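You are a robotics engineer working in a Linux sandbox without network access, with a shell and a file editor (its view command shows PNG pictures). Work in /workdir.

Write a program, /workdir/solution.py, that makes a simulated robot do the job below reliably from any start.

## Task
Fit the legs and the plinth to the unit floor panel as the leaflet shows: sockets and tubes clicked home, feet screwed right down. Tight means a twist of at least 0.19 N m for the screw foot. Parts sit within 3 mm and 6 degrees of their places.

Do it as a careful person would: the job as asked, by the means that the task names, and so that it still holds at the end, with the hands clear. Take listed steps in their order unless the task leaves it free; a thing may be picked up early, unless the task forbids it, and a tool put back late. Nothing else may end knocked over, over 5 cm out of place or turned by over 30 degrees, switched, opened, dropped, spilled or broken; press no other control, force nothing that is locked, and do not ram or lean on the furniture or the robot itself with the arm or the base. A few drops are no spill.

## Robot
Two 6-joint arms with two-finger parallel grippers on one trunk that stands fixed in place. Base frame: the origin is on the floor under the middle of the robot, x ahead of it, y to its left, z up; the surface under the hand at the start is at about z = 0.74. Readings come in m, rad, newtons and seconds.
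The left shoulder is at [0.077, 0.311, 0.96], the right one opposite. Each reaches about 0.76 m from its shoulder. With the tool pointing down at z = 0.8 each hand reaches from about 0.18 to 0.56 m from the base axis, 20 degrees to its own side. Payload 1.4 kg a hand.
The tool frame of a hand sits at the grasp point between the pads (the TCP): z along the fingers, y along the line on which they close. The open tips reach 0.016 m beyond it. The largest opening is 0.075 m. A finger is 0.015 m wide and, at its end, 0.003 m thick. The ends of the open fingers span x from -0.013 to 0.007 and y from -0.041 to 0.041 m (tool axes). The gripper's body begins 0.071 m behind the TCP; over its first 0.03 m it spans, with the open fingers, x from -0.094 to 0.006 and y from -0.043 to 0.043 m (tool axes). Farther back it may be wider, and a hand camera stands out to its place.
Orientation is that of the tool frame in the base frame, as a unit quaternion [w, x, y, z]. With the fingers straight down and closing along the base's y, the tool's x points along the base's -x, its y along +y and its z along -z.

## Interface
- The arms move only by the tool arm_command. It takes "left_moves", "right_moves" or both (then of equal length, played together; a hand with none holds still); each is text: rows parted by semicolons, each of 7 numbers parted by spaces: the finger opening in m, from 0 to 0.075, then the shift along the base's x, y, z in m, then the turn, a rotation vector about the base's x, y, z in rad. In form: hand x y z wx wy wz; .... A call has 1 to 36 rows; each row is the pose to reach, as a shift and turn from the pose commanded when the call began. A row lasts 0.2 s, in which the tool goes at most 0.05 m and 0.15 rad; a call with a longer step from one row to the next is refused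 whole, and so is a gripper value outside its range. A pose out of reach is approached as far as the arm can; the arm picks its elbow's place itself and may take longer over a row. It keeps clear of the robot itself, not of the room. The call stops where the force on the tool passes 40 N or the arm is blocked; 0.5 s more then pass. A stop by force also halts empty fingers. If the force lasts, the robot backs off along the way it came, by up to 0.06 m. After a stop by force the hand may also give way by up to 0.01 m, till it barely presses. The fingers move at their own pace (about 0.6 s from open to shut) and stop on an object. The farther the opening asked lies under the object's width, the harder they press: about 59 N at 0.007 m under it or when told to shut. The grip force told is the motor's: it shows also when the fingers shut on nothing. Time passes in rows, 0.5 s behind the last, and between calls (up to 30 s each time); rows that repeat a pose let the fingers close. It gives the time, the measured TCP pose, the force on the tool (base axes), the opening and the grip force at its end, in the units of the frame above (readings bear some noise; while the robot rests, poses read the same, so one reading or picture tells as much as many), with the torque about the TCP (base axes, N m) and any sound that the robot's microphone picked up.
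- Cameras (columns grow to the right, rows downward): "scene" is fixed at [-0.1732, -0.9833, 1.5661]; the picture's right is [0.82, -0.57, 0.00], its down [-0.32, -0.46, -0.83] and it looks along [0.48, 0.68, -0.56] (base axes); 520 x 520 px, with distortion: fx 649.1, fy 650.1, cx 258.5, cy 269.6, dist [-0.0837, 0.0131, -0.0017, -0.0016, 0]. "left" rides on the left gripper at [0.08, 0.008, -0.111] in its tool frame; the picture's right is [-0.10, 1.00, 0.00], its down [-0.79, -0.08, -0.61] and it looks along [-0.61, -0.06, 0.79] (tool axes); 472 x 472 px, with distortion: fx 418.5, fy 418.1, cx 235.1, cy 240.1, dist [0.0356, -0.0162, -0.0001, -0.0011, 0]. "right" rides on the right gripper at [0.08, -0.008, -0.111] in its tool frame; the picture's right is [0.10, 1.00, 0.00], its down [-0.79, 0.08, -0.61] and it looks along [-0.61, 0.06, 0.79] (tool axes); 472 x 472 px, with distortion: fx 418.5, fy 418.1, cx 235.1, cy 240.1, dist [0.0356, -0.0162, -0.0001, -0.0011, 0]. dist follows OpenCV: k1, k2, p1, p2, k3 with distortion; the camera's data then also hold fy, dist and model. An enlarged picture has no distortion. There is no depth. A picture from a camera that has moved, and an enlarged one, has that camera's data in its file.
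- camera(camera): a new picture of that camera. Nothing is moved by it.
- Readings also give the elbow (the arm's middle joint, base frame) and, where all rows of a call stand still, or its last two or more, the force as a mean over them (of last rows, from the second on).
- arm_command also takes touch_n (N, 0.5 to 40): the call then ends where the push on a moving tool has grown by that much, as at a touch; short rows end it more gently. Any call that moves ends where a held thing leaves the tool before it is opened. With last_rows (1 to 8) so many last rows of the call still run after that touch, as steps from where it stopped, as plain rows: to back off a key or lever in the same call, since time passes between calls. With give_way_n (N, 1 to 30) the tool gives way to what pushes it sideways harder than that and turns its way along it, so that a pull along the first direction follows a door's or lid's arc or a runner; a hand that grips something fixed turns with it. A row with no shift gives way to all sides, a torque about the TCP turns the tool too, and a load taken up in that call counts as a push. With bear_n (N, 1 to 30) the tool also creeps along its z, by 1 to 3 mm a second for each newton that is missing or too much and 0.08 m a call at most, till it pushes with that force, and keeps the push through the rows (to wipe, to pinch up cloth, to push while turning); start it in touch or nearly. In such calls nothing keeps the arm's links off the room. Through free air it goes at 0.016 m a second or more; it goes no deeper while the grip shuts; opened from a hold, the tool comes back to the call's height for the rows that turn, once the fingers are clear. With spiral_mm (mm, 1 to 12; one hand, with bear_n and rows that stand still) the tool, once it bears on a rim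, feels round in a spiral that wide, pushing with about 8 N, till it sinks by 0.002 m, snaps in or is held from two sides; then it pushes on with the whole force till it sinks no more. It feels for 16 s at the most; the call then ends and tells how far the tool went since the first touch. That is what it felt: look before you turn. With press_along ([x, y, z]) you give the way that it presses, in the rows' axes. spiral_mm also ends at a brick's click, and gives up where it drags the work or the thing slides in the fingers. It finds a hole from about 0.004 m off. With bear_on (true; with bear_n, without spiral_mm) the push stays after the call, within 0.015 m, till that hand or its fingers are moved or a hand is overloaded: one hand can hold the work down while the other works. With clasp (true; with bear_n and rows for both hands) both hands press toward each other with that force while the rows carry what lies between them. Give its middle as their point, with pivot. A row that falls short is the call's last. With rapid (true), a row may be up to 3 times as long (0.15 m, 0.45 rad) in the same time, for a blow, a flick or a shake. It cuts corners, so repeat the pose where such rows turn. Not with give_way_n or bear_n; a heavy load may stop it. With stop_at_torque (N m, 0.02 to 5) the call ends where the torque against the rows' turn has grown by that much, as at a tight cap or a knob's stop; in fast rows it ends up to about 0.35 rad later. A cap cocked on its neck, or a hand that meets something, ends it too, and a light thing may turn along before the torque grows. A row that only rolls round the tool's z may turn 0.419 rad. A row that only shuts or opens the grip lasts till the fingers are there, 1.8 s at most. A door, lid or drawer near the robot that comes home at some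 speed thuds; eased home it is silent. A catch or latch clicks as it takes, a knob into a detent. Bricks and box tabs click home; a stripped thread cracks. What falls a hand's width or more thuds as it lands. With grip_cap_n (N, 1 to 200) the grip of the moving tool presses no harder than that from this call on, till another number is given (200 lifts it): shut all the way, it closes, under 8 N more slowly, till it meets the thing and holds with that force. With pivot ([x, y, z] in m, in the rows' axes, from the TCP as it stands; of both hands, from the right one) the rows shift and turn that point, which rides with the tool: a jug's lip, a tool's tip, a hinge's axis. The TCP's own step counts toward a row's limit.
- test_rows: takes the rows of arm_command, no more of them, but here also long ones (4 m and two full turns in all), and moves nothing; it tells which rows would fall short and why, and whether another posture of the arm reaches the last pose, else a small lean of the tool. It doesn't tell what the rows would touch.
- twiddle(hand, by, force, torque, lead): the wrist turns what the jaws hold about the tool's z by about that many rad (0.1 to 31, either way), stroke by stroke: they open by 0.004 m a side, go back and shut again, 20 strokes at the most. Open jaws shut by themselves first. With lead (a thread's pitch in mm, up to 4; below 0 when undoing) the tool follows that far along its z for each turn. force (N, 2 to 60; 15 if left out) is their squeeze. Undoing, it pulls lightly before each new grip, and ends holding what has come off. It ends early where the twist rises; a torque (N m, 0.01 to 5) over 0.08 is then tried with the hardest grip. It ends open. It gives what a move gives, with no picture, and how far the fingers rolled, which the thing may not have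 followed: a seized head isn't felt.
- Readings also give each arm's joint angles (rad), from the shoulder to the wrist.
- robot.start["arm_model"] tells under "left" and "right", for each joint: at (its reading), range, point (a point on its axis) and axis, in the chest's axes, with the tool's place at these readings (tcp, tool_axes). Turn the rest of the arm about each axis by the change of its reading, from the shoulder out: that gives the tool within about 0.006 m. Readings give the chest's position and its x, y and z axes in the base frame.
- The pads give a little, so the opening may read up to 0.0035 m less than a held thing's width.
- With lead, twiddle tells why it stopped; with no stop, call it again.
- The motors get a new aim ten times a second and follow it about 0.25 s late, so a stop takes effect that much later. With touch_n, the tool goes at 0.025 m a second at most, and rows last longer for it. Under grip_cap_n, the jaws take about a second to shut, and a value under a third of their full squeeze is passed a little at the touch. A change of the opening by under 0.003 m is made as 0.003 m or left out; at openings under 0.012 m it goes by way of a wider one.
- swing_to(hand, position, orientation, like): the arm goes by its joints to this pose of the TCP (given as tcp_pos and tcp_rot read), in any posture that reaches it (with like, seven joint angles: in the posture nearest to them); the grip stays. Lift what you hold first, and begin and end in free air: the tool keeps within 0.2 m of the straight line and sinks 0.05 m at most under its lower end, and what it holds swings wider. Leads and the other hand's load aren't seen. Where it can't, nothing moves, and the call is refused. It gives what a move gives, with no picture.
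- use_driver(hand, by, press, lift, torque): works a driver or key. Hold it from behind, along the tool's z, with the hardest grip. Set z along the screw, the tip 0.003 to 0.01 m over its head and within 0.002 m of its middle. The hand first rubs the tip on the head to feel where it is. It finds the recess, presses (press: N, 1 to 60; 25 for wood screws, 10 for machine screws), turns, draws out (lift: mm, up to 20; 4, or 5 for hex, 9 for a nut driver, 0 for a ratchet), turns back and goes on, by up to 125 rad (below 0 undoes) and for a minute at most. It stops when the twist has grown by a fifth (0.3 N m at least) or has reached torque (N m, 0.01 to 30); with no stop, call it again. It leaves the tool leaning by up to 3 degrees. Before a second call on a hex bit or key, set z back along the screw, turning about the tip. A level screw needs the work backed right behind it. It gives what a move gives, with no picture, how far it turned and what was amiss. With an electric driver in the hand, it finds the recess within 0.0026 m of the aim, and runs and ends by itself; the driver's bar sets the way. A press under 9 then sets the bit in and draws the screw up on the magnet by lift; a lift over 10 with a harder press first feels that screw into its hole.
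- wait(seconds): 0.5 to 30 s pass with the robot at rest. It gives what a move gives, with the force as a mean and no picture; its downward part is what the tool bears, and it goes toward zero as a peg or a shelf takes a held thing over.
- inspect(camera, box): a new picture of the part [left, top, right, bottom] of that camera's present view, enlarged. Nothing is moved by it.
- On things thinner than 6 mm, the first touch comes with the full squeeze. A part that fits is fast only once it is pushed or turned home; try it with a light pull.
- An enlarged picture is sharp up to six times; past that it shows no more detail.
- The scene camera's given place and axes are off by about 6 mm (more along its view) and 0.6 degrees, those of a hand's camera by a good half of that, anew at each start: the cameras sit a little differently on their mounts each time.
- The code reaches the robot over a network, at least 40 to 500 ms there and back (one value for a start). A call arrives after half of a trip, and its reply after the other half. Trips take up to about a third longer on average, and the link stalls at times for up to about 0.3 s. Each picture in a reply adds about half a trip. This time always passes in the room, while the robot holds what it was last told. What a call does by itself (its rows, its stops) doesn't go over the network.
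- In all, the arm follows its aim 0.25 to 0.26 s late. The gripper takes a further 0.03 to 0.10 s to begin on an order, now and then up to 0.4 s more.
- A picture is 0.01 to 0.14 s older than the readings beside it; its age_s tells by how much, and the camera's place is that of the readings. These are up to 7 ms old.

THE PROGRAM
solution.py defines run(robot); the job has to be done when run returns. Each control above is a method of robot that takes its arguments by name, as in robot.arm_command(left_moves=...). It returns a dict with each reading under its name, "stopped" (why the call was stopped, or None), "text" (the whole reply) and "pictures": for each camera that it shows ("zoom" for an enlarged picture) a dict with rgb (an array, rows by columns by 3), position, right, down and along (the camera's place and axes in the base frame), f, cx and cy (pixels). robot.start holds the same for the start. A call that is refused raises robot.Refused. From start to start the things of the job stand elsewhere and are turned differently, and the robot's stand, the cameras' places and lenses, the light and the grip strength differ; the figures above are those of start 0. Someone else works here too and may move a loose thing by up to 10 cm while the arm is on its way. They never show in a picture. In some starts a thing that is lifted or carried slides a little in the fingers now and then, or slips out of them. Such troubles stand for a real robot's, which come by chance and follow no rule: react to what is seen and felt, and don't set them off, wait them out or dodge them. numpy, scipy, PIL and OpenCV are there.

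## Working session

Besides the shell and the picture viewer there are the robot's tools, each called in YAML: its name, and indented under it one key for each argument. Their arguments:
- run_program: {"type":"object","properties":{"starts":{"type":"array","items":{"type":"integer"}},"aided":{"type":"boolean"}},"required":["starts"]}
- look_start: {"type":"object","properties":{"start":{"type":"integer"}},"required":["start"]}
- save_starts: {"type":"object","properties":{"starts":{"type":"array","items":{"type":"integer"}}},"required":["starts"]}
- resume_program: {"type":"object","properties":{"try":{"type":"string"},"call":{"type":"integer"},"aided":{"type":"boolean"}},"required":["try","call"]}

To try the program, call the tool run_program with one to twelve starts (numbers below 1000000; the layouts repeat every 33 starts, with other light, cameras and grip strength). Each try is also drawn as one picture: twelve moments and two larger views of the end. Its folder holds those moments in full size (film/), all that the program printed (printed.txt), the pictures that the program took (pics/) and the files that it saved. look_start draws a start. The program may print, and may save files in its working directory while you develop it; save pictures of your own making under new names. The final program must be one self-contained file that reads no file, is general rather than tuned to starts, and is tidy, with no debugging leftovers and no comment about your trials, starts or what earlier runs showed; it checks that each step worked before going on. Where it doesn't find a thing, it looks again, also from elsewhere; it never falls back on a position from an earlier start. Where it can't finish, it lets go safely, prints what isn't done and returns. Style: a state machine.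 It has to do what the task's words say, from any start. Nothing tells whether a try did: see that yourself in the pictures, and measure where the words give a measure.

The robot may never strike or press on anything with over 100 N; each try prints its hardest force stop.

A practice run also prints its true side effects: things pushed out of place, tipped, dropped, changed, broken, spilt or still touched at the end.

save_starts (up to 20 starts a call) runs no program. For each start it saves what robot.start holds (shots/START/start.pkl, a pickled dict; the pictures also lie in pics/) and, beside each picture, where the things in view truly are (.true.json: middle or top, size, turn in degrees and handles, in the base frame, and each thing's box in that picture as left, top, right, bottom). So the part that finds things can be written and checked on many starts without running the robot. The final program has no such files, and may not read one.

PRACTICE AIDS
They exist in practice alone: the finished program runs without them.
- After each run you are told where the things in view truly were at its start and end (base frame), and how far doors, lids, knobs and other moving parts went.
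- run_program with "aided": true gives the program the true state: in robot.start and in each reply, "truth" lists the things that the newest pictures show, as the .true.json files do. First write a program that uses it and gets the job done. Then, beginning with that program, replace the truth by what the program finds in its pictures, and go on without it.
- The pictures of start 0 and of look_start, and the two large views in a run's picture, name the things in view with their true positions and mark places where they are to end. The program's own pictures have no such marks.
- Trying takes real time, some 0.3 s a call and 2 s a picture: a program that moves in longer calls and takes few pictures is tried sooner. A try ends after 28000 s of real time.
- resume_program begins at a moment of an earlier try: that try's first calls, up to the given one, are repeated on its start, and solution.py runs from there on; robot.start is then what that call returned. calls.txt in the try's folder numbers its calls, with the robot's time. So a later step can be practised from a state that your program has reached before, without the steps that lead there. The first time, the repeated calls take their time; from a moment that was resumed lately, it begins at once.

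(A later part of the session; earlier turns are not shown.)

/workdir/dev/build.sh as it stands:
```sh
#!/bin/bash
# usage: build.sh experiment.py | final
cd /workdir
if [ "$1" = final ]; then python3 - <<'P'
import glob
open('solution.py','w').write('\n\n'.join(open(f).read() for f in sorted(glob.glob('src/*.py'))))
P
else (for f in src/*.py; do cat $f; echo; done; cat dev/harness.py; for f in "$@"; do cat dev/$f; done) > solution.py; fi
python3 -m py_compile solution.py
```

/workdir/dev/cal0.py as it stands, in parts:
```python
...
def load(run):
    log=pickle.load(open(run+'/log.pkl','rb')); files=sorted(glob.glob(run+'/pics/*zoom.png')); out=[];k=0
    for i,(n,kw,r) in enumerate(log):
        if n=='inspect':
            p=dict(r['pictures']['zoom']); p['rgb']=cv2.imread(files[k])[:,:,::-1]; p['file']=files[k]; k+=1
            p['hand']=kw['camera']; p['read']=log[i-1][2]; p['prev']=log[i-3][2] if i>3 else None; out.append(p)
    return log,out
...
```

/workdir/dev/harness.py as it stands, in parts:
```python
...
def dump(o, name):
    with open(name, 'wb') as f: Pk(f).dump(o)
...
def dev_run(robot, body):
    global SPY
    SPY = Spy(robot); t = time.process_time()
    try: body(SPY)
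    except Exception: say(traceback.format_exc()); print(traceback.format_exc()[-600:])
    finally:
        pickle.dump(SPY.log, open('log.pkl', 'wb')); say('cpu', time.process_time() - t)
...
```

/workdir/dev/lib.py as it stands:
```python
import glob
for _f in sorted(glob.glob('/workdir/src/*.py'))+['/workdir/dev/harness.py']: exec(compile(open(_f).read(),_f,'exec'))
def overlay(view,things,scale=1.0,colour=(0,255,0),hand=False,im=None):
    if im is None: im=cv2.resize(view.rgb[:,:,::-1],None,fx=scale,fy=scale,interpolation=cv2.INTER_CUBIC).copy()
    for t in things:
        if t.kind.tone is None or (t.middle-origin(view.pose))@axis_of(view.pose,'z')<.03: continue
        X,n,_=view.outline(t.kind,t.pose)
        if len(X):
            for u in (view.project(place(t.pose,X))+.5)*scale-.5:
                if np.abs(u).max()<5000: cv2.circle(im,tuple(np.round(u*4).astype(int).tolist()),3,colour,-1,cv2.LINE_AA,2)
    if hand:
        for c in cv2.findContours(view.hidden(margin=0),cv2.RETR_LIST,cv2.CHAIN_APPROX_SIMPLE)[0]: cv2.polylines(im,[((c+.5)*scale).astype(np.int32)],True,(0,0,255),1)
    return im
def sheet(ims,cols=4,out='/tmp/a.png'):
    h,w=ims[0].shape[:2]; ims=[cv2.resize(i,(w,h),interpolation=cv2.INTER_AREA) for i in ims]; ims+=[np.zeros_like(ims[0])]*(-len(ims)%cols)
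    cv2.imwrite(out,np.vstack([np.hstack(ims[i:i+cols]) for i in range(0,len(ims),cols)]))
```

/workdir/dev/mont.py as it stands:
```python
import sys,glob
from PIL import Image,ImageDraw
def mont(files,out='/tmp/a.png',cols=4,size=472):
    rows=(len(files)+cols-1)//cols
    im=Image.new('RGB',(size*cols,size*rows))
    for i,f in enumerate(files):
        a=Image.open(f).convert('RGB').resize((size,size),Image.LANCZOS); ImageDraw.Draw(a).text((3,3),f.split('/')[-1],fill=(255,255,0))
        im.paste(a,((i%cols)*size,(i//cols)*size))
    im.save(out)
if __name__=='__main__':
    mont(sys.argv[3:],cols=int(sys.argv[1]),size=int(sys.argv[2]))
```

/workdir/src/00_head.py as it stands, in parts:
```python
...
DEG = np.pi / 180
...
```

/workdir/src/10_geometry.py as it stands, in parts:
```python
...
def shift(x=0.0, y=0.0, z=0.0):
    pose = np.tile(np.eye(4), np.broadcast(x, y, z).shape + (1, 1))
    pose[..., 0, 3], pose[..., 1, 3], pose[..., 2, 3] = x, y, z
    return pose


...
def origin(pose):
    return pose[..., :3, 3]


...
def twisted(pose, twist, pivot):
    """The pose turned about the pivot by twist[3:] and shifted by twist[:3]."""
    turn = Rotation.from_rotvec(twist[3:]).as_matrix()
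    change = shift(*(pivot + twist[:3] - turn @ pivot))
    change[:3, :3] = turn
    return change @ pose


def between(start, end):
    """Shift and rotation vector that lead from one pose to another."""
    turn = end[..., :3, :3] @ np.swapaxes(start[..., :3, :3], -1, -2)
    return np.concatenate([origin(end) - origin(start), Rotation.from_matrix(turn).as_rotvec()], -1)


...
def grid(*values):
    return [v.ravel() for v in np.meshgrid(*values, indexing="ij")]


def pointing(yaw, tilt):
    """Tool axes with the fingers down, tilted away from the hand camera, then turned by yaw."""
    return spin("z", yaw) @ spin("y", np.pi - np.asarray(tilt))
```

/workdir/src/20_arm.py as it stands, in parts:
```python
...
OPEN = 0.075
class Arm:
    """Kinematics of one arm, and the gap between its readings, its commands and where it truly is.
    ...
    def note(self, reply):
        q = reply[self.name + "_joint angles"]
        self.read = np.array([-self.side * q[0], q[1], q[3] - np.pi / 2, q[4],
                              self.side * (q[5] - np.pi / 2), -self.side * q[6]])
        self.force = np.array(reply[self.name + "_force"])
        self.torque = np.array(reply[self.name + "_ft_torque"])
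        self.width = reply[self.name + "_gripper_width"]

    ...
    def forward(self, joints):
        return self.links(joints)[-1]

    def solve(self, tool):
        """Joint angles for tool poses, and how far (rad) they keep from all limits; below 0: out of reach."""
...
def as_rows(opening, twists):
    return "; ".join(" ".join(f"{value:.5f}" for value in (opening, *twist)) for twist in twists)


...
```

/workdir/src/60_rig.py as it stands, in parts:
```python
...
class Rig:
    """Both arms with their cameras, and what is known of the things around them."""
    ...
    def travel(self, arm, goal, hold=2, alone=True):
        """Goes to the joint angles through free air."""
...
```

```bash
cd /workdir/runs; cat 010_start0/trace.txt; grep -v survey 010_start12/trace.txt; cat 010_start11/trace.txt
```

```text
[3 6s] panel 0.3484 [0.49  0.01  0.758] 93.0000 {'name': 'unit floor panel', 'centre': [0.501, -0.015, 0.749], 'size': [0.3, 0.23, 0.018], 'yaw': -88.0, 'tilt': 0, 'foot_top_z': [0.74, 0.758]} {'right': 0.3, 'left': 0.3, 'scene': 0.33000000000000057}
[3 6s] 460
[31 47s] survey 0.2600 -30 -0.2500
[31 47s] survey 0.4000 -30 -0.0000
[31 47s] survey 0.2600 0 -0.2500
[31 47s] survey 0.4000 0 -0.0000
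[31 47s] survey 0.2600 30 -0.2500
[31 47s] survey 0.4000 30 -0.0000
[43 64s] right band [0.2754 1.07   0.9462 0.9094 0.7309 0.8391] {'right': 0.3400000000000006, 'left': 0.3, 'scene': 0.33000000000000057}
[43 64s] 488
[72 111s] survey 0.2600 -30 -0.2500
[72 111s] survey 0.4000 -30 -0.0000
[72 111s] survey 0.2600 0 -0.2500
[72 111s] survey 0.4000 0 -0.0000
[72 111s] survey 0.2600 30 -0.2500
[72 111s] survey 0.4000 30 -0.0000
[84 128s] left band [0.3111 1.0303 0.8882 0.7579 0.7205 0.8882] {'right': 0.3400000000000006, 'left': 0.30000000000000054, 'scene': 0.33000000000000057}
[85 132s] cal [ 0.5061 -0.02    0.758 ] -88.7490 [1.8 1.9 2.  1.  1.5 2.6 4.1 1.9 2.5 2.  2.4 3.5 1.6 1.5 2.2 1.6 1.5 1.7 2.8 1.9 1.7 1.7 2.2 1.5 0.7 2.1 4.4 2.7 4.1 1.9 1.2] 4.1385
[85 132s] [-0.4366 -0.2745 -0.2326  0.0681 -1.7492  2.8944] [-0.0046  0.0004  0.0077]
[85 132s] [-0.7201 -0.168  -0.4329 -1.1091  0.8154 -0.6808] [ 0.002   0.0003 -0.0011]
[89 144s] right ['0.9mm 0.47', '0.9mm 0.28', '1.6mm 0.25'] [0.26 1.11 0.96 0.9  0.73 0.81]
[92 148s] right ['2.6mm 0.56', '1.8mm 0.36', '1.0mm 0.24'] [0.26 1.18 1.03 0.88 0.74 0.81]
[95 153s] right ['1.9mm 0.95', '0.5mm 0.51', '1.5mm 0.46'] [0.31 1.18 1.02 0.88 0.63 0.8 ]
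[98 157s] right ['1.8mm 0.57', '1.4mm 0.24', '1.5mm 0.33'] [0.31 1.2  1.05 0.88 0.64 0.79]
[101 161s] right ['1.1mm 0.45', '1.0mm 0.29', '1.6mm 0.56'] [0.34 1.19 1.01 0.86 0.66 0.79]
[104 166s] right ['2.5mm 0.51', '1.1mm 0.13', '0.7mm 0.34'] [0.38 1.2  1.01 0.86 0.67 0.76]
[107 170s] right ['1.6mm 0.44', '3.2mm 0.69', '2.5mm 0.59'] [0.39 1.17 1.01 0.81 0.67 0.75]
[110 174s] right ['3.1mm 0.67', '1.5mm 0.32', '0.7mm 0.16'] [0.39 1.19 0.96 0.83 0.68 0.7 ]
[115 186s] left ['3.5mm 0.72', '1.9mm 0.40', '1.9mm 0.26'] [0.32 1.1  0.87 0.76 0.74 0.94]
[118 191s] left ['4.4mm 0.30', '0.9mm 0.14', '1.3mm 0.09'] [0.31 1.1  0.87 0.76 0.74 0.94]
[121 195s] left ['1.3mm 0.19', '1.4mm 0.66', '2.0mm 0.45'] [0.28 1.12 0.88 0.75 0.67 0.93]
[124 200s] left ['1.6mm 0.38', '2.4mm 0.60', '1.6mm 0.22'] [0.31 1.11 0.87 0.78 0.67 0.93]
[127 204s] left ['2.2mm 0.34', '1.6mm 0.24', '1.0mm 0.19'] [0.33 1.17 0.93 0.78 0.68 0.95]
[130 208s] left ['2.0mm 0.21', '1.2mm 0.26', '1.2mm 0.35'] [0.36 1.18 1.01 0.83 0.69 0.91]
[133 213s] left ['2.3mm 0.26', '1.0mm 0.14', '0.5mm 0.37'] [0.36 1.22 1.08 0.85 0.69 0.91]
[136 217s] left ['2.9mm 0.34', '2.7mm 0.60', '4.4mm 0.57'] [0.37 1.23 1.07 0.8  0.69 0.89]
[136 217s] cpu 5.8294
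[3 7s] panel 0.8294 [ 0.45  -0.042  0.758] 174.0000 {'name': 'unit floor panel', 'centre': [0.463, -0.045, 0.749], 'size': [0.3, 0.23, 0.018], 'yaw': -6.0, 'tilt': 0, 'foot_top_z': [0.74, 0.758]} {'right': 0.3, 'left': 0.3, 'scene': 0.32000000000000056}
[3 7s] 641
[43 59s] right band [0.3399 0.9995 0.9791 0.806  0.8225 0.8427] {'right': 0.33000000000000057, 'left': 0.3, 'scene': 0.32000000000000056}
[43 59s] 486
[84 118s] left band [0.2767 1.0339 0.9048 0.8136 0.6507 0.879 ] {'right': 0.33000000000000057, 'left': 0.30000000000000054, 'scene': 0.32000000000000056}
[85 122s] cal [ 0.469  -0.0576  0.758 ] -7.1849 [2.3 0.8 0.6 1.8 0.7 1.5 1.7 1.7 1.5 1.2 0.9 2.2 2.4 3.1 1.  1.8 1.3 1.5 3.  1.1 3.5 0.9 2.9 1.5 1.2 1.4 4.2 3.4 4.1 2.7] 4.1764
[85 122s] [-0.9097 -0.1168 -0.0679 -0.2312 -1.4    -4.9279] [ 0.0013  0.0005 -0.0004]
[85 122s] [-0.5452 -0.0204 -0.6696 -2.3574 -1.6508 -1.6716] [ 0.0009 -0.0016 -0.0032]
[89 134s] right ['3.4mm 0.46', '2.3mm 0.36', '2.1mm 0.17'] [0.3  1.09 0.9  0.81 0.75 0.81]
[92 138s] right ['2.4mm 0.14', '1.8mm 0.24', '1.0mm 0.20'] [0.3  1.13 0.91 0.8  0.75 0.78]
[95 142s] right ['2.7mm 0.29', '1.1mm 0.33', '3.0mm 0.28'] [0.3  1.18 0.97 0.85 0.72 0.79]
[98 146s] right ['2.0mm 0.09', '1.8mm 0.24', '1.7mm 0.15'] [0.3  1.22 0.98 0.84 0.72 0.79]
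[101 150s] right ['1.8mm 0.29', '1.0mm 0.21', '1.1mm 0.32'] [0.35 1.24 1.02 0.84 0.73 0.78]
[104 153s] right ['3.9mm 0.60', '0.7mm 0.13', '2.2mm 0.44'] [0.35 1.24 1.02 0.84 0.73 0.78]
[107 157s] right ['1.1mm 0.36', '0.8mm 0.23', '2.8mm 0.47'] [0.34 1.21 1.01 0.81 0.73 0.77]
[110 161s] right ['3.6mm 0.54', '3.0mm 0.34', '2.8mm 0.13'] [0.32 1.21 0.94 0.81 0.73 0.78]
[115 172s] left ['2.5mm 0.39', '2.0mm 0.53', '2.5mm 0.17'] [0.28 1.08 0.96 0.84 0.66 0.86]
[118 176s] left ['3.7mm 0.53', '3.1mm 0.30', '4.3mm 1.02'] [0.34 1.07 0.96 0.76 0.66 0.86]
[121 180s] left ['5.4mm 1.20', '1.4mm 0.36', '3.4mm 0.53'] [0.38 1.15 1.   0.75 0.66 0.88]
[124 184s] left ['2.8mm 0.50', '1.3mm 0.31', '1.2mm 0.36'] [0.39 1.17 1.   0.74 0.66 0.89]
[127 188s] left ['2.1mm 0.14', '2.0mm 0.26', '1.3mm 0.11'] [0.36 1.21 1.   0.72 0.66 0.89]
[130 192s] left ['2.6mm 0.23', '0.6mm 0.14', '2.5mm 0.15'] [0.36 1.24 0.99 0.72 0.67 0.88]
[133 196s] left ['2.5mm 0.19', '2.2mm 0.49', '5.3mm 0.70'] [0.35 1.22 0.93 0.73 0.67 0.85]
[136 200s] left ['1.3mm 0.33', '2.7mm 0.57', '1.6mm 0.46'] [0.36 1.23 0.93 0.68 0.66 0.81]
[136 200s] cpu 5.9511
[3 7s] panel 0.2879 [ 0.45  -0.35   0.758] 90.0000 {'name': 'unit floor panel', 'centre': [0.407, -0.161, 0.749], 'size': [0.3, 0.23, 0.018], 'yaw': -91.0, 'tilt': 0, 'foot_top_z': [0.74, 0.758]} {'right': 0.3, 'left': 0.3, 'scene': 0.3400000000000006}
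[3 7s] 782
[31 62s] survey 0.2600 -30 -0.2500
[31 62s] survey 0.4000 -30 -0.0000
[31 62s] survey 0.2600 0 -0.2500
[31 62s] survey 0.4000 0 -0.0000
[31 62s] survey 0.2600 30 -0.2500
[31 62s] survey 0.4000 30 -0.0000
[43 84s] right band [0.3124 1.0079 0.9437 0.7658 0.701  0.7887] {'right': 0.3700000000000006, 'left': 0.3, 'scene': 0.3400000000000006}
[43 84s] 19
[72 138s] survey 0.2600 -30 -0.2500
[72 138s] survey 0.4000 -30 -0.0000
[72 138s] survey 0.2600 0 -0.2500
[72 138s] survey 0.4000 0 -0.0000
[72 138s] survey 0.2600 30 -0.2500
[72 138s] survey 0.4000 30 -0.0000
[84 159s] left band [0.2802 1.2235 0.9846 0.9226 0.8878 0.6743] {'right': 0.3700000000000006, 'left': 0.3800000000000006, 'scene': 0.3400000000000006}
[85 164s] Traceback (most recent call last):
  File "solution.py", line 850, in dev_run
    try: body(SPY)
         ~~~~^^^^^
  File "solution.py", line 878, in body
    t = time.process_time(); panel, errors = calibrate(rig.arms, views, panel)
                                             ~~~~~~~~~^^^^^^^^^^^^^^^^^^^^^^^^
  File "solution.py", line 803, in calibrate
    raise Setback("the panel was seen too seldom")
<run_path>.Setback: the panel was seen too seldom

[85 164s] cpu 3.3703
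```

```bash
cd /workdir/dev; cat > t3.py <<'E'
from lib import *
import sys
run=sys.argv[1]; st=run.split('start')[1]
log=pickle.load(open(f'../runs/{run}/log.pkl','rb')); s=pickle.load(open(f'../shots/{st}/start.pkl','rb'))
arm=Arm('right',s); T=arm.forward(arm.read); T[:3,:3]=pointing(0,0)[:3,:3]; T[2,3]=.96
u0=arm.solve(T)[0]; a0=arm.read
for i,(n,kw,r) in enumerate(log):
    if n!='arm_command' or 'right_moves' not in kw: continue
    rows=np.array([[float(x) for x in q.split()] for q in kw['right_moves'].split(';')])[:,1:]
    T=twisted(T,rows[-1],origin(T)); u=arm.solve(T)[0]; arm.note(r); a=arm.read
    f=lambda v:' '.join(f'{x:6.2f}' for x in v/DEG)
    if i>60 or i<30: print(i+1,f'{len(rows):2d} du',f(u-u0),'| da',f(a-a0),'| lag',f(u-a))
    u0,a0=u,a
E
python3 t3.py 010_start0; python3 mont.py 3 500 ../runs/010_start0/pics/003_zoom.png ../runs/010_start11/pics/003_zoom.png ../runs/010_start12/pics/003_zoom.png
```

```text
1 13 du -84.56 -23.55   8.13   2.33  -1.63 -18.44 | da -84.63 -22.57   6.88   1.95  -1.38 -17.76 | lag   0.37  -1.13   0.54   1.18  -1.04   0.26
4 16 du  79.76  16.45   8.56 -22.18  31.55   3.44 | da  79.70  14.67   9.05 -21.03  30.19   1.95 | lag   0.43   0.64   0.04   0.03   0.31   1.75
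6  7 du  22.65  18.38 -28.57  11.14 -29.09   3.95 | da  22.69  17.93 -26.01   9.11 -27.33   3.84 | lag   0.39   1.09  -2.52   2.06  -1.46   1.87
8 10 du  17.07 -16.23  19.92 -14.26 -21.15 -22.51 | da  16.90 -13.52  16.56 -11.23 -20.80 -20.40 | lag   0.56  -1.63   0.84  -0.97  -1.81  -0.25
10  6 du -19.46  -5.77  11.82 -14.97  22.97 -32.44 | da -18.91  -5.39  11.52 -14.55  20.51 -32.60 | lag   0.00  -2.01   1.14  -1.39   0.65  -0.08
12  9 du  15.24  -4.58  13.03 -14.14 -25.68   3.93 | da  14.84  -6.93  13.29 -14.04 -23.72   2.81 | lag   0.40   0.34   0.88  -1.50  -1.31   1.04
14  8 du -28.68  18.53 -37.45  36.09  39.81 -25.38 | da -28.30  17.82 -34.61  33.29  37.41 -24.12 | lag   0.03   1.06  -1.95   1.31   1.08  -0.22
16  5 du -13.43  20.74 -28.42  18.67   8.98 -11.61 | da -13.52  21.37 -28.99  18.85   9.00 -11.80 | lag   0.12   0.42  -1.38   1.12   1.07  -0.02
18  7 du  29.12  11.09 -14.36   5.85 -27.45  23.77 | da  29.39  10.60 -14.61   6.25 -25.50  22.17 | lag  -0.16   0.91  -1.13   0.73  -0.88   1.57
20  9 du -30.39 -52.93  76.37 -52.77  20.50 -36.70 | da -30.48 -50.31  74.20 -50.65  18.33 -35.18 | lag  -0.07  -1.71   1.04  -1.38   1.28   0.05
22 22 du  30.21 -13.31   9.03   9.71 -15.37 150.38 | da  29.51 -14.38  10.20   6.07 -12.72 148.80 | lag   0.63  -0.64  -0.13   2.25  -1.36   1.63
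24  6 du  14.72  19.73 -19.12   6.90 -15.66  33.18 | da  14.61  17.99 -16.79   6.47 -15.58  32.60 | lag   0.74   1.10  -2.46   2.68  -1.44   2.20
26  5 du  12.25  14.41 -18.88  14.08 -12.79  25.47 | da  12.66  13.81 -18.16  13.64 -13.24  25.50 | lag   0.33   1.70  -3.18   3.13  -1.00   2.17
28  7 du -13.34   6.24 -21.54  19.77  16.86 -33.31 | da -13.29   5.90 -21.31  20.11  15.53 -31.28 | lag   0.28   2.04  -3.41   2.79   0.34   0.14
30  8 du   3.67  26.42 -29.11  -6.16  -6.80  30.62 | da   3.32  24.92 -26.81  -5.84  -5.61  28.99 | lag   0.63   3.54  -5.70   2.47  -0.85   1.77
86 16 du  82.85  25.20   0.89 -26.80  -4.50  14.01 | da  82.51  23.84   1.20 -27.96  -2.98  12.78 | lag   0.09   0.62  -0.20   0.61  -1.43   1.39
87  3 du  -1.28  -3.78  -3.25   2.77   1.84  -3.37 | da  -0.92  -1.49  -1.60   1.49   0.46  -1.72 | lag  -0.27  -1.67  -1.85   1.89  -0.04  -0.27
88  3 du   0.96  -0.39   2.45  -2.32  -1.68  -0.03 | da   0.34   0.00   0.11  -0.23  -0.17  -0.17 | lag   0.35  -2.06   0.48  -0.20  -1.55  -0.12
89  3 du   0.13  -0.32   0.42  -0.31  -0.09   1.85 | da   0.06  -0.34   0.17  -0.17  -0.23   0.29 | lag   0.42  -2.04   0.73  -0.35  -1.41   1.44
90  4 du   3.42   8.73  -5.49  -1.47  -4.83   2.85 | da   3.32   5.84  -3.27  -1.60  -4.47   2.92 | lag   0.52   0.84  -1.50  -0.21  -1.76   1.37
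91  3 du   0.08   0.71  -0.48   2.04  -0.31  -1.17 | da   0.00   0.69  -0.52   0.57  -0.52  -0.11 | lag   0.59   0.86  -1.46   1.26  -1.56   0.31
92  3 du   0.08   0.05  -0.02  -2.03   1.77   1.14 | da   0.00   0.00   0.00  -0.17   0.23   0.17 | lag   0.67   0.91  -1.48  -0.60  -0.02   1.28
93  5 du  -1.29 -14.30  19.29  -5.65   1.40   0.84 | da  -0.52 -11.92  17.42  -5.90   1.66   0.11 | lag  -0.10  -1.47   0.39  -0.35  -0.27   2.01
94  3 du  -0.28   2.40  -2.24   1.93  -1.84   0.63 | da  -0.17   0.23  -0.11   0.00  -0.80   1.03 | lag  -0.21   0.70  -1.73   1.58  -1.31   1.61
95  3 du  -0.12   0.21  -0.09   0.13   1.97  -2.05 | da  -0.34   0.17   0.00   0.11   1.03  -0.52 | lag   0.02   0.73  -1.82   1.60  -0.37   0.07
96  5 du  -1.67   6.49 -12.08   2.94   6.11  -1.82 | da  -1.49   6.42 -12.32   3.09   5.56  -1.89 | lag  -0.16   0.81  -1.58   1.45   0.18   0.14
97  3 du  -0.13  -0.02   2.39  -1.23   0.53   1.72 | da  -0.11   0.17   0.11  -0.11   0.74   0.17 | lag  -0.17   0.62   0.69   0.33  -0.03   1.69
98  3 du  -0.02  -2.65   0.16   1.20  -1.60  -1.70 | da   0.00  -0.17   0.23   0.17  -0.23  -0.11 | lag  -0.19  -1.86   0.62   1.36  -1.40   0.10
99  4 du   1.30   5.52  -4.45   1.40  -6.20  -1.16 | da   0.40   3.21  -2.75   1.83  -5.90  -0.97 | lag   0.71   0.45  -1.08   0.92  -1.69  -0.09
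100  3 du   0.28  -1.50   2.37  -2.12  -0.32  -0.11 | da   0.23  -0.11   0.34  -0.52  -0.52   0.00 | lag   0.75  -0.94   0.94  -0.68  -1.50  -0.20
101  3 du   0.04  -1.11  -0.09   1.91   1.63  -0.09 | da   0.17  -0.11   0.29   0.00   0.23  -0.52 | lag   0.63  -1.93   0.57   1.23  -0.09   0.23
102  4 du  -2.66  -5.91   5.24   1.26   5.05  -0.07 | da  -1.78  -6.42   5.50   1.03   4.81   0.00 | lag  -0.26  -1.43   0.31   1.46   0.15   0.16
103  3 du  -0.23   3.06  -2.22   0.13   0.24  -0.18 | da  -0.40   0.63   0.00   0.00   0.40  -0.29 | lag  -0.09   0.99  -1.91   1.59  -0.01   0.26
104  3 du   1.19   0.08  -0.24   0.17  -1.63   1.72 | da   0.40   0.17  -0.23   0.17  -0.23   0.40 | lag   0.70   0.90  -1.92   1.59  -1.41   1.58
105  4 du  -1.94  -6.24   4.00  -5.16   4.31  -5.24 | da  -1.09  -4.07   1.95  -3.50   2.92  -3.90 | lag  -0.15  -1.26   0.13  -0.08  -0.02   0.23
106  3 du  -0.10   2.70  -0.04   1.89   0.06   1.68 | da  -0.11   0.86   0.00   0.40   0.11   0.11 | lag  -0.13   0.58   0.09   1.41  -0.07   1.79
107  3 du   0.66  -2.77  -0.16  -1.88  -1.58   0.05 | da   0.23  -0.17  -0.11   0.00  -0.23   0.17 | lag   0.29  -2.01   0.05  -0.47  -1.42   1.67
108  4 du   2.65  17.26 -21.48  14.72  -3.31  -1.88 | da   2.29  14.73 -19.88  13.01  -2.98  -0.57 | lag   0.66   0.52  -1.55   1.24  -1.75   0.37
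109  3 du   0.09   0.14   2.34  -0.11  -0.45   1.79 | da   0.00   0.00   0.40   0.00  -0.63   0.46 | lag   0.75   0.66   0.39   1.13  -1.57   1.70
110  3 du   0.07   0.14   0.03  -0.20   1.70  -1.52 | da   0.06   0.06   0.06   0.00   0.23  -0.06 | lag   0.76   0.75   0.36   0.93  -0.10   0.24
111 16 du -83.23 -34.06  13.60  18.13   3.28 -10.20 | da -82.39 -32.49  13.92  17.30   2.98 -10.03 | lag  -0.08  -0.83   0.04   1.75   0.20   0.07Traceback (most recent call last):
  File "/workdir/dev/mont.py", line 11, in <module>
    mont(sys.argv[3:],cols=int(sys.argv[1]),size=int(sys.argv[2]))
    ~~~~^^^^^^^^^^^^^^^^^^^^^^^^^^^^^^^^^^^^^^^^^^^^^^^^^^^^^^^^^^
  File "/workdir/dev/mont.py", line 7, in mont
    a=Image.open(f).convert('RGB').resize((size,size),Image.LANCZOS); ImageDraw.Draw(a).text((3,3),f.split('/')[-1],fill=(255,255,0))
      ~~~~~~~~~~^^^
    fp = builtins.open(filename, "rb")
FileNotFoundError: [Errno 2] No such file or directory: '../runs/010_start0/pics/003_zoom.png'
```

View /tmp/a.png

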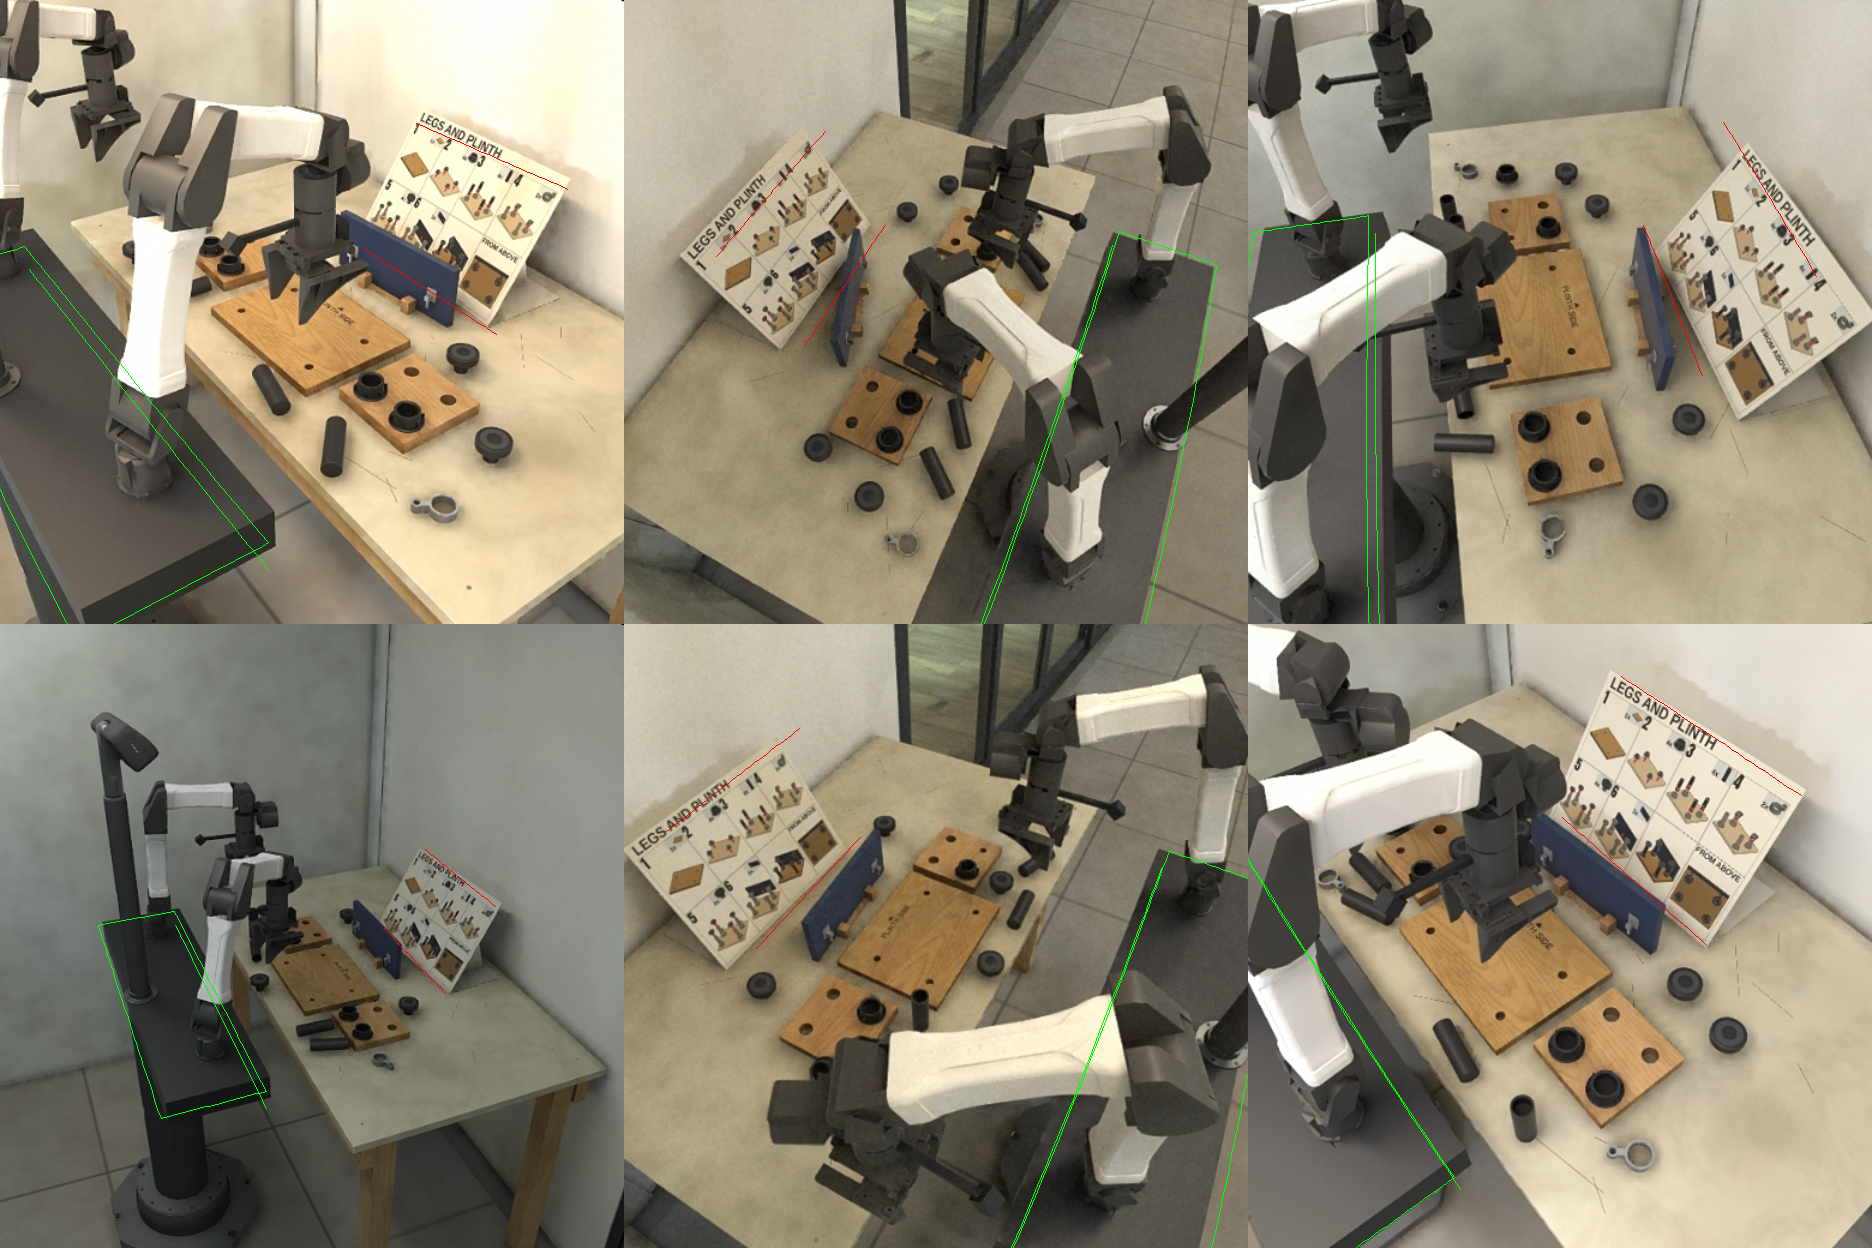

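```bash
cd /workdir/dev; ls ../runs/010_start0/pics | head -5; python3 mont.py 3 500 $(for s in 0 11 12; do ls ../runs/010_start$s/pics/*zoom.png | head -1; done); cat > x2.py <<'E'
def body(robot):
    rig = Rig(robot); arm = rig.arms[0]; rig.things.remove(rig.unseen); out = []
    for T0 in (shift(0.36, -0.25, 0.92) @ pointing(0, 0.1), shift(0.57, -0.25, 0.93) @ pointing(0, 0.6)):
        q = arm.solve(T0)[0]; rig.travel(arm, q + 0.1); rig.travel(arm, q, hold=5); u = arm.read + arm.lag; rec = [np.r_[u, arm.read, arm.force, arm.torque, robot.clock]]
        for d in [0] + [-0.4] * 10 + [0] + [0.4] * 10 + [-2, 0, -0.5, -0.5, -0.5, 0.15, 0.15, 2.5, 0, 0.15, 0.15, 0.15, 0.15, 0.15]:
            v = u + d * DEG; tw = between(arm.forward(u), arm.forward(v)); u = v
            arm.note(robot.arm_command(right_moves=as_rows(OPEN, [tw] * 3))); rec.append(np.r_[u, arm.read, arm.force, arm.torque, robot.clock])
        arm.lag = arm.band.copy(); out.append(np.array(rec))
    dump(out, 'hyst.pkl')
def run(robot): dev_run(robot, body)
E
./build.sh x2.py
```

```text
000_left.json
000_left.png
000_right.json
000_right.png
000_scene.json
```

run_program:
  starts: [0,12]

```text
start 0: the program ran to its end; ended at 100 s after 71 calls; force stops 0; side effects: none; picture: runs/011_start0/film.png
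truly, at the start (base frame, m): unit floor panel middle [0.501, -0.015, 0.749], turned -88.0 degrees; plinth clip middle [0.542, 0.445, 0.748], turned -51.0 degrees; plinth clip middle [0.399, -0.47, 0.748], turned 49.0 degrees; short navy plinth middle [0.702, -0.009, 0.805], turned -85.0 degrees; leg socket middle [0.483, 0.308, 0.768], turned -93.0 degrees; leg tube middle [0.37, 0.21, 0.756], turned 180.0 degrees; screw foot middle [0.657, 0.243, 0.76], turned 87.0 degrees; leg socket middle [0.472, -0.235, 0.768], turned -90.0 degrees; leg tube middle [0.346, -0.135, 0.756], turned -103.0 degrees; screw foot middle [0.539, -0.442, 0.76], turned -22.0 degrees; leg socket middle [0.479, 0.22, 0.768], turned -93.0 degrees; leg tube middle [0.369, 0.306, 0.756], turned -60.0 degrees; screw foot middle [0.35, 0.388, 0.76], turned -84.0 degrees; leg socket middle [0.472, -0.323, 0.768], turned -90.0 degrees; leg tube middle [0.352, -0.299, 0.756], turned -131.0 degrees; screw foot middle [0.651, -0.26, 0.76], turned -146.0 degrees
truly, at the end (base frame, m): unit floor panel middle [0.501, -0.015, 0.749], turned -88.0 degrees; plinth clip middle [0.542, 0.445, 0.748], turned -51.0 degrees; plinth clip middle [0.399, -0.47, 0.748], turned 49.0 degrees; short navy plinth middle [0.702, -0.009, 0.805], turned -85.0 degrees; leg socket middle [0.483, 0.308, 0.768], turned -93.0 degrees; leg tube middle [0.37, 0.21, 0.756], turned 180.0 degrees; screw foot middle [0.657, 0.243, 0.76], turned 87.0 degrees; leg socket middle [0.472, -0.235, 0.768], turned -90.0 degrees; leg tube middle [0.346, -0.135, 0.756], turned -103.0 degrees; screw foot middle [0.539, -0.442, 0.76], turned -22.0 degrees; leg tube middle [0.369, 0.306, 0.756], turned -60.0 degrees; screw foot middle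 [0.35, 0.388, 0.76], turned -84.0 degrees; leg socket middle [0.472, -0.323, 0.768], turned -90.0 degrees; leg tube middle [0.352, -0.299, 0.756], turned -131.0 degrees; screw foot middle [0.651, -0.26, 0.76], turned -146.0 degrees; leg parts holder middle [0.516, -0.279, 0.751], turned -90.0 degrees
 body(SPY)
         ~~~~^^^^^
  File "solution.py", line 861, in body
    arm.note(robot.arm_command(right_moves=as_rows(OPEN, [tw] * 3))); rec.append(np.r_[u, arm.read, arm.force, arm.torque, robot.clock])
             ~~~~~~~~~~~~~~~~~^^^^^^^^^^^^^^^^^^^^^^^^^^^^^^^^^^^^^
  File "solution.py", line 820, in call
    r = getattr(s.r, name)(**kw)
           ~~~~~~~~~~~~^^
Refused: row 1 steps farther than a row can; nothing moved

start 12: the program ran to its end; ended at 91 s after 71 calls; force stops 0; side effects: none; picture: runs/011_start12/film.png
truly, at the start (base frame, m): unit floor panel middle [0.463, -0.045, 0.749], turned -6.0 degrees; plinth clip middle [0.496, -0.476, 0.748], turned 151.0 degrees; short navy plinth middle [0.672, -0.074, 0.805], turned -89.0 degrees; leg socket middle [0.495, 0.256, 0.768], turned -90.0 degrees; leg tube middle [0.366, 0.152, 0.756], turned 124.0 degrees; leg socket middle [0.481, -0.271, 0.768], turned -90.0 degrees; leg tube middle [0.388, -0.239, 0.756], turned -125.0 degrees; screw foot middle [0.569, -0.271, 0.766], turned -90.0 degrees; leg socket middle [0.494, 0.168, 0.768], turned -90.0 degrees; leg tube middle [0.383, 0.228, 0.756], turned 134.0 degrees; screw foot middle [0.738, 0.128, 0.76], turned 101.0 degrees; leg socket middle [0.378, -0.428, 0.758], turned -111.0 degrees; leg tube middle [0.386, -0.332, 0.79], turned -79.0 degrees; screw foot middle [0.681, -0.316, 0.76], turned 20.0 degrees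; leg parts holder middle [0.539, 0.211, 0.751], turned -90.0 degrees; leg parts holder middle [0.525, -0.315, 0.751], turned -90.0 degrees
truly, at the end (base frame, m): unit floor panel middle [0.463, -0.045, 0.749], turned -6.0 degrees; plinth clip middle [0.351, 0.398, 0.748], turned 27.0 degrees; plinth clip middle [0.496, -0.476, 0.748], turned 151.0 degrees; short navy plinth middle [0.672, -0.074, 0.805], turned -89.0 degrees; leg socket middle [0.495, 0.256, 0.768], turned -90.0 degrees; leg tube middle [0.366, 0.152, 0.756], turned 124.0 degrees; screw foot middle [0.442, 0.369, 0.76], turned 0.0 degrees; leg socket middle [0.481, -0.271, 0.768], turned -90.0 degrees; leg tube middle [0.388, -0.239, 0.756], turned -125.0 degrees; screw foot middle [0.569, -0.271, 0.766], turned -90.0 degrees; leg socket middle [0.494, 0.168, 0.768], turned -90.0 degrees; leg tube middle [0.383, 0.228, 0.756], turned 134.0 degrees; leg socket middle [0.378, -0.428, 0.758], turned -111.0 degrees; leg tube middle [0.386, -0.332, 0.79], turned -79.0 degrees; screw foot middle [0.681, -0.316, 0.76], turned 20.0 degrees; leg parts holder middle [0.525, -0.315, 0.751], turned -90.0 degrees
 body(SPY)
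         ~~~~^^^^^
  File "solution.py", line 861, in body
    arm.note(robot.arm_command(right_moves=as_rows(OPEN, [tw] * 3))); rec.append(np.r_[u, arm.read, arm.force, arm.torque, robot.clock])
             ~~~~~~~~~~~~~~~~~^^^^^^^^^^^^^^^^^^^^^^^^^^^^^^^^^^^^^
  File "solution.py", line 820, in call
    r = getattr(s.r, name)(**kw)
           ~~~~~~~~~~~~^^
Refused: row 1 steps farther than a row can; nothing moved
```

View /tmp/a.png

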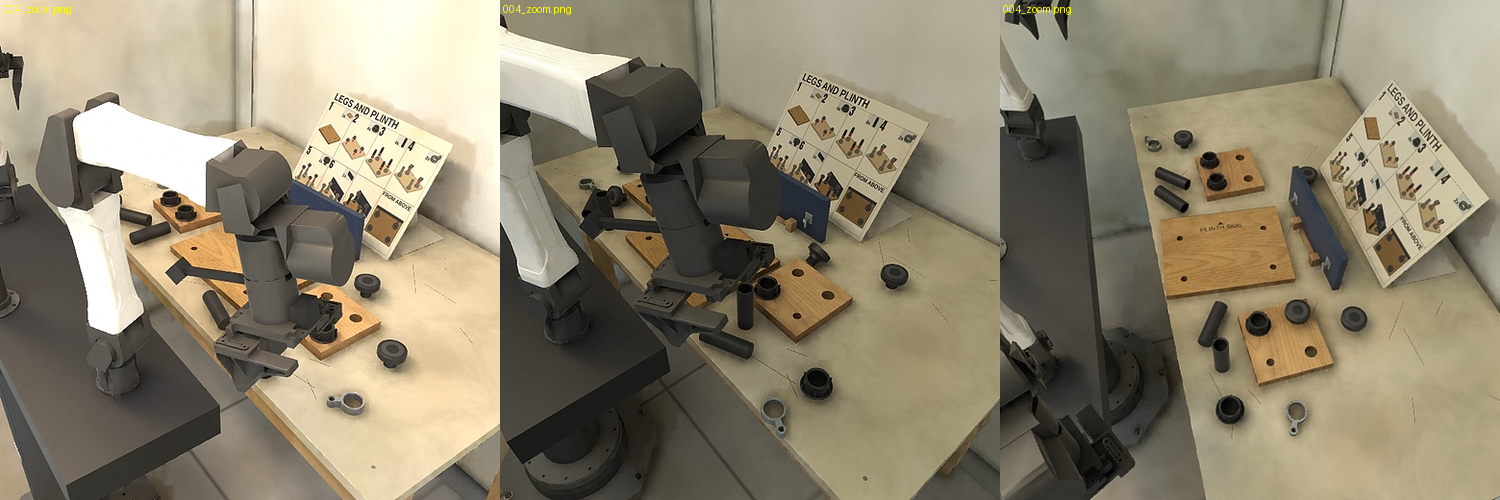

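```bash
cd /workdir/dev; cat > t4.py <<'E'
from lib import *
import matplotlib; matplotlib.use('Agg'); import matplotlib.pyplot as plt
fig,ax=plt.subplots(4,6,figsize=(20,12))
k=0
for st in (0,12):
    log=pickle.load(open(f'../runs/011_start{st}/log.pkl','rb')); s=pickle.load(open(f'../shots/{st}/start.pkl','rb')); arm=Arm('right',s)
    A=[];F=[]
    for n,kw,r in log:
        if 'right_moves' in kw: arm.note(r); A.append(arm.read/DEG); F.append(np.r_[arm.force,arm.torque])
    A=np.array(A); d=np.cumsum([0,0] + [-0.4] * 10 + [0] + [0.4] * 10 + [-2, 0, -0.5, -0.5, -0.5, 0.15, 0.15, 2.5, 0, 0.15, 0.15, 0.15, 0.15, 0.15])
    print(len(A),len(d))
    for seg in (A[1:1+len(d)],A[len(d)+2:]):
        for j in range(6): ax[k,j].plot(d[:len(seg)],seg[:,j]-seg[0,j],'.-'); ax[k,j].plot(d[23:len(seg)],seg[23:,j]-seg[0,j],'r.'); ax[k,j].grid()
        k+=1
    if st==0: print(np.c_[d,np.array(F[1:1+len(d)])])
plt.tight_layout(); plt.savefig('/tmp/a.png',dpi=80)
E
python3 t4.py 2>&1 | tail -50
```

```text
Traceback (most recent call last):
  File "/workdir/dev/t4.py", line 2, in <module>
    import matplotlib; matplotlib.use('Agg'); import matplotlib.pyplot as plt
    ^^^^^^^^^^^^^^^^^
ModuleNotFoundError: No module named 'matplotlib'
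```

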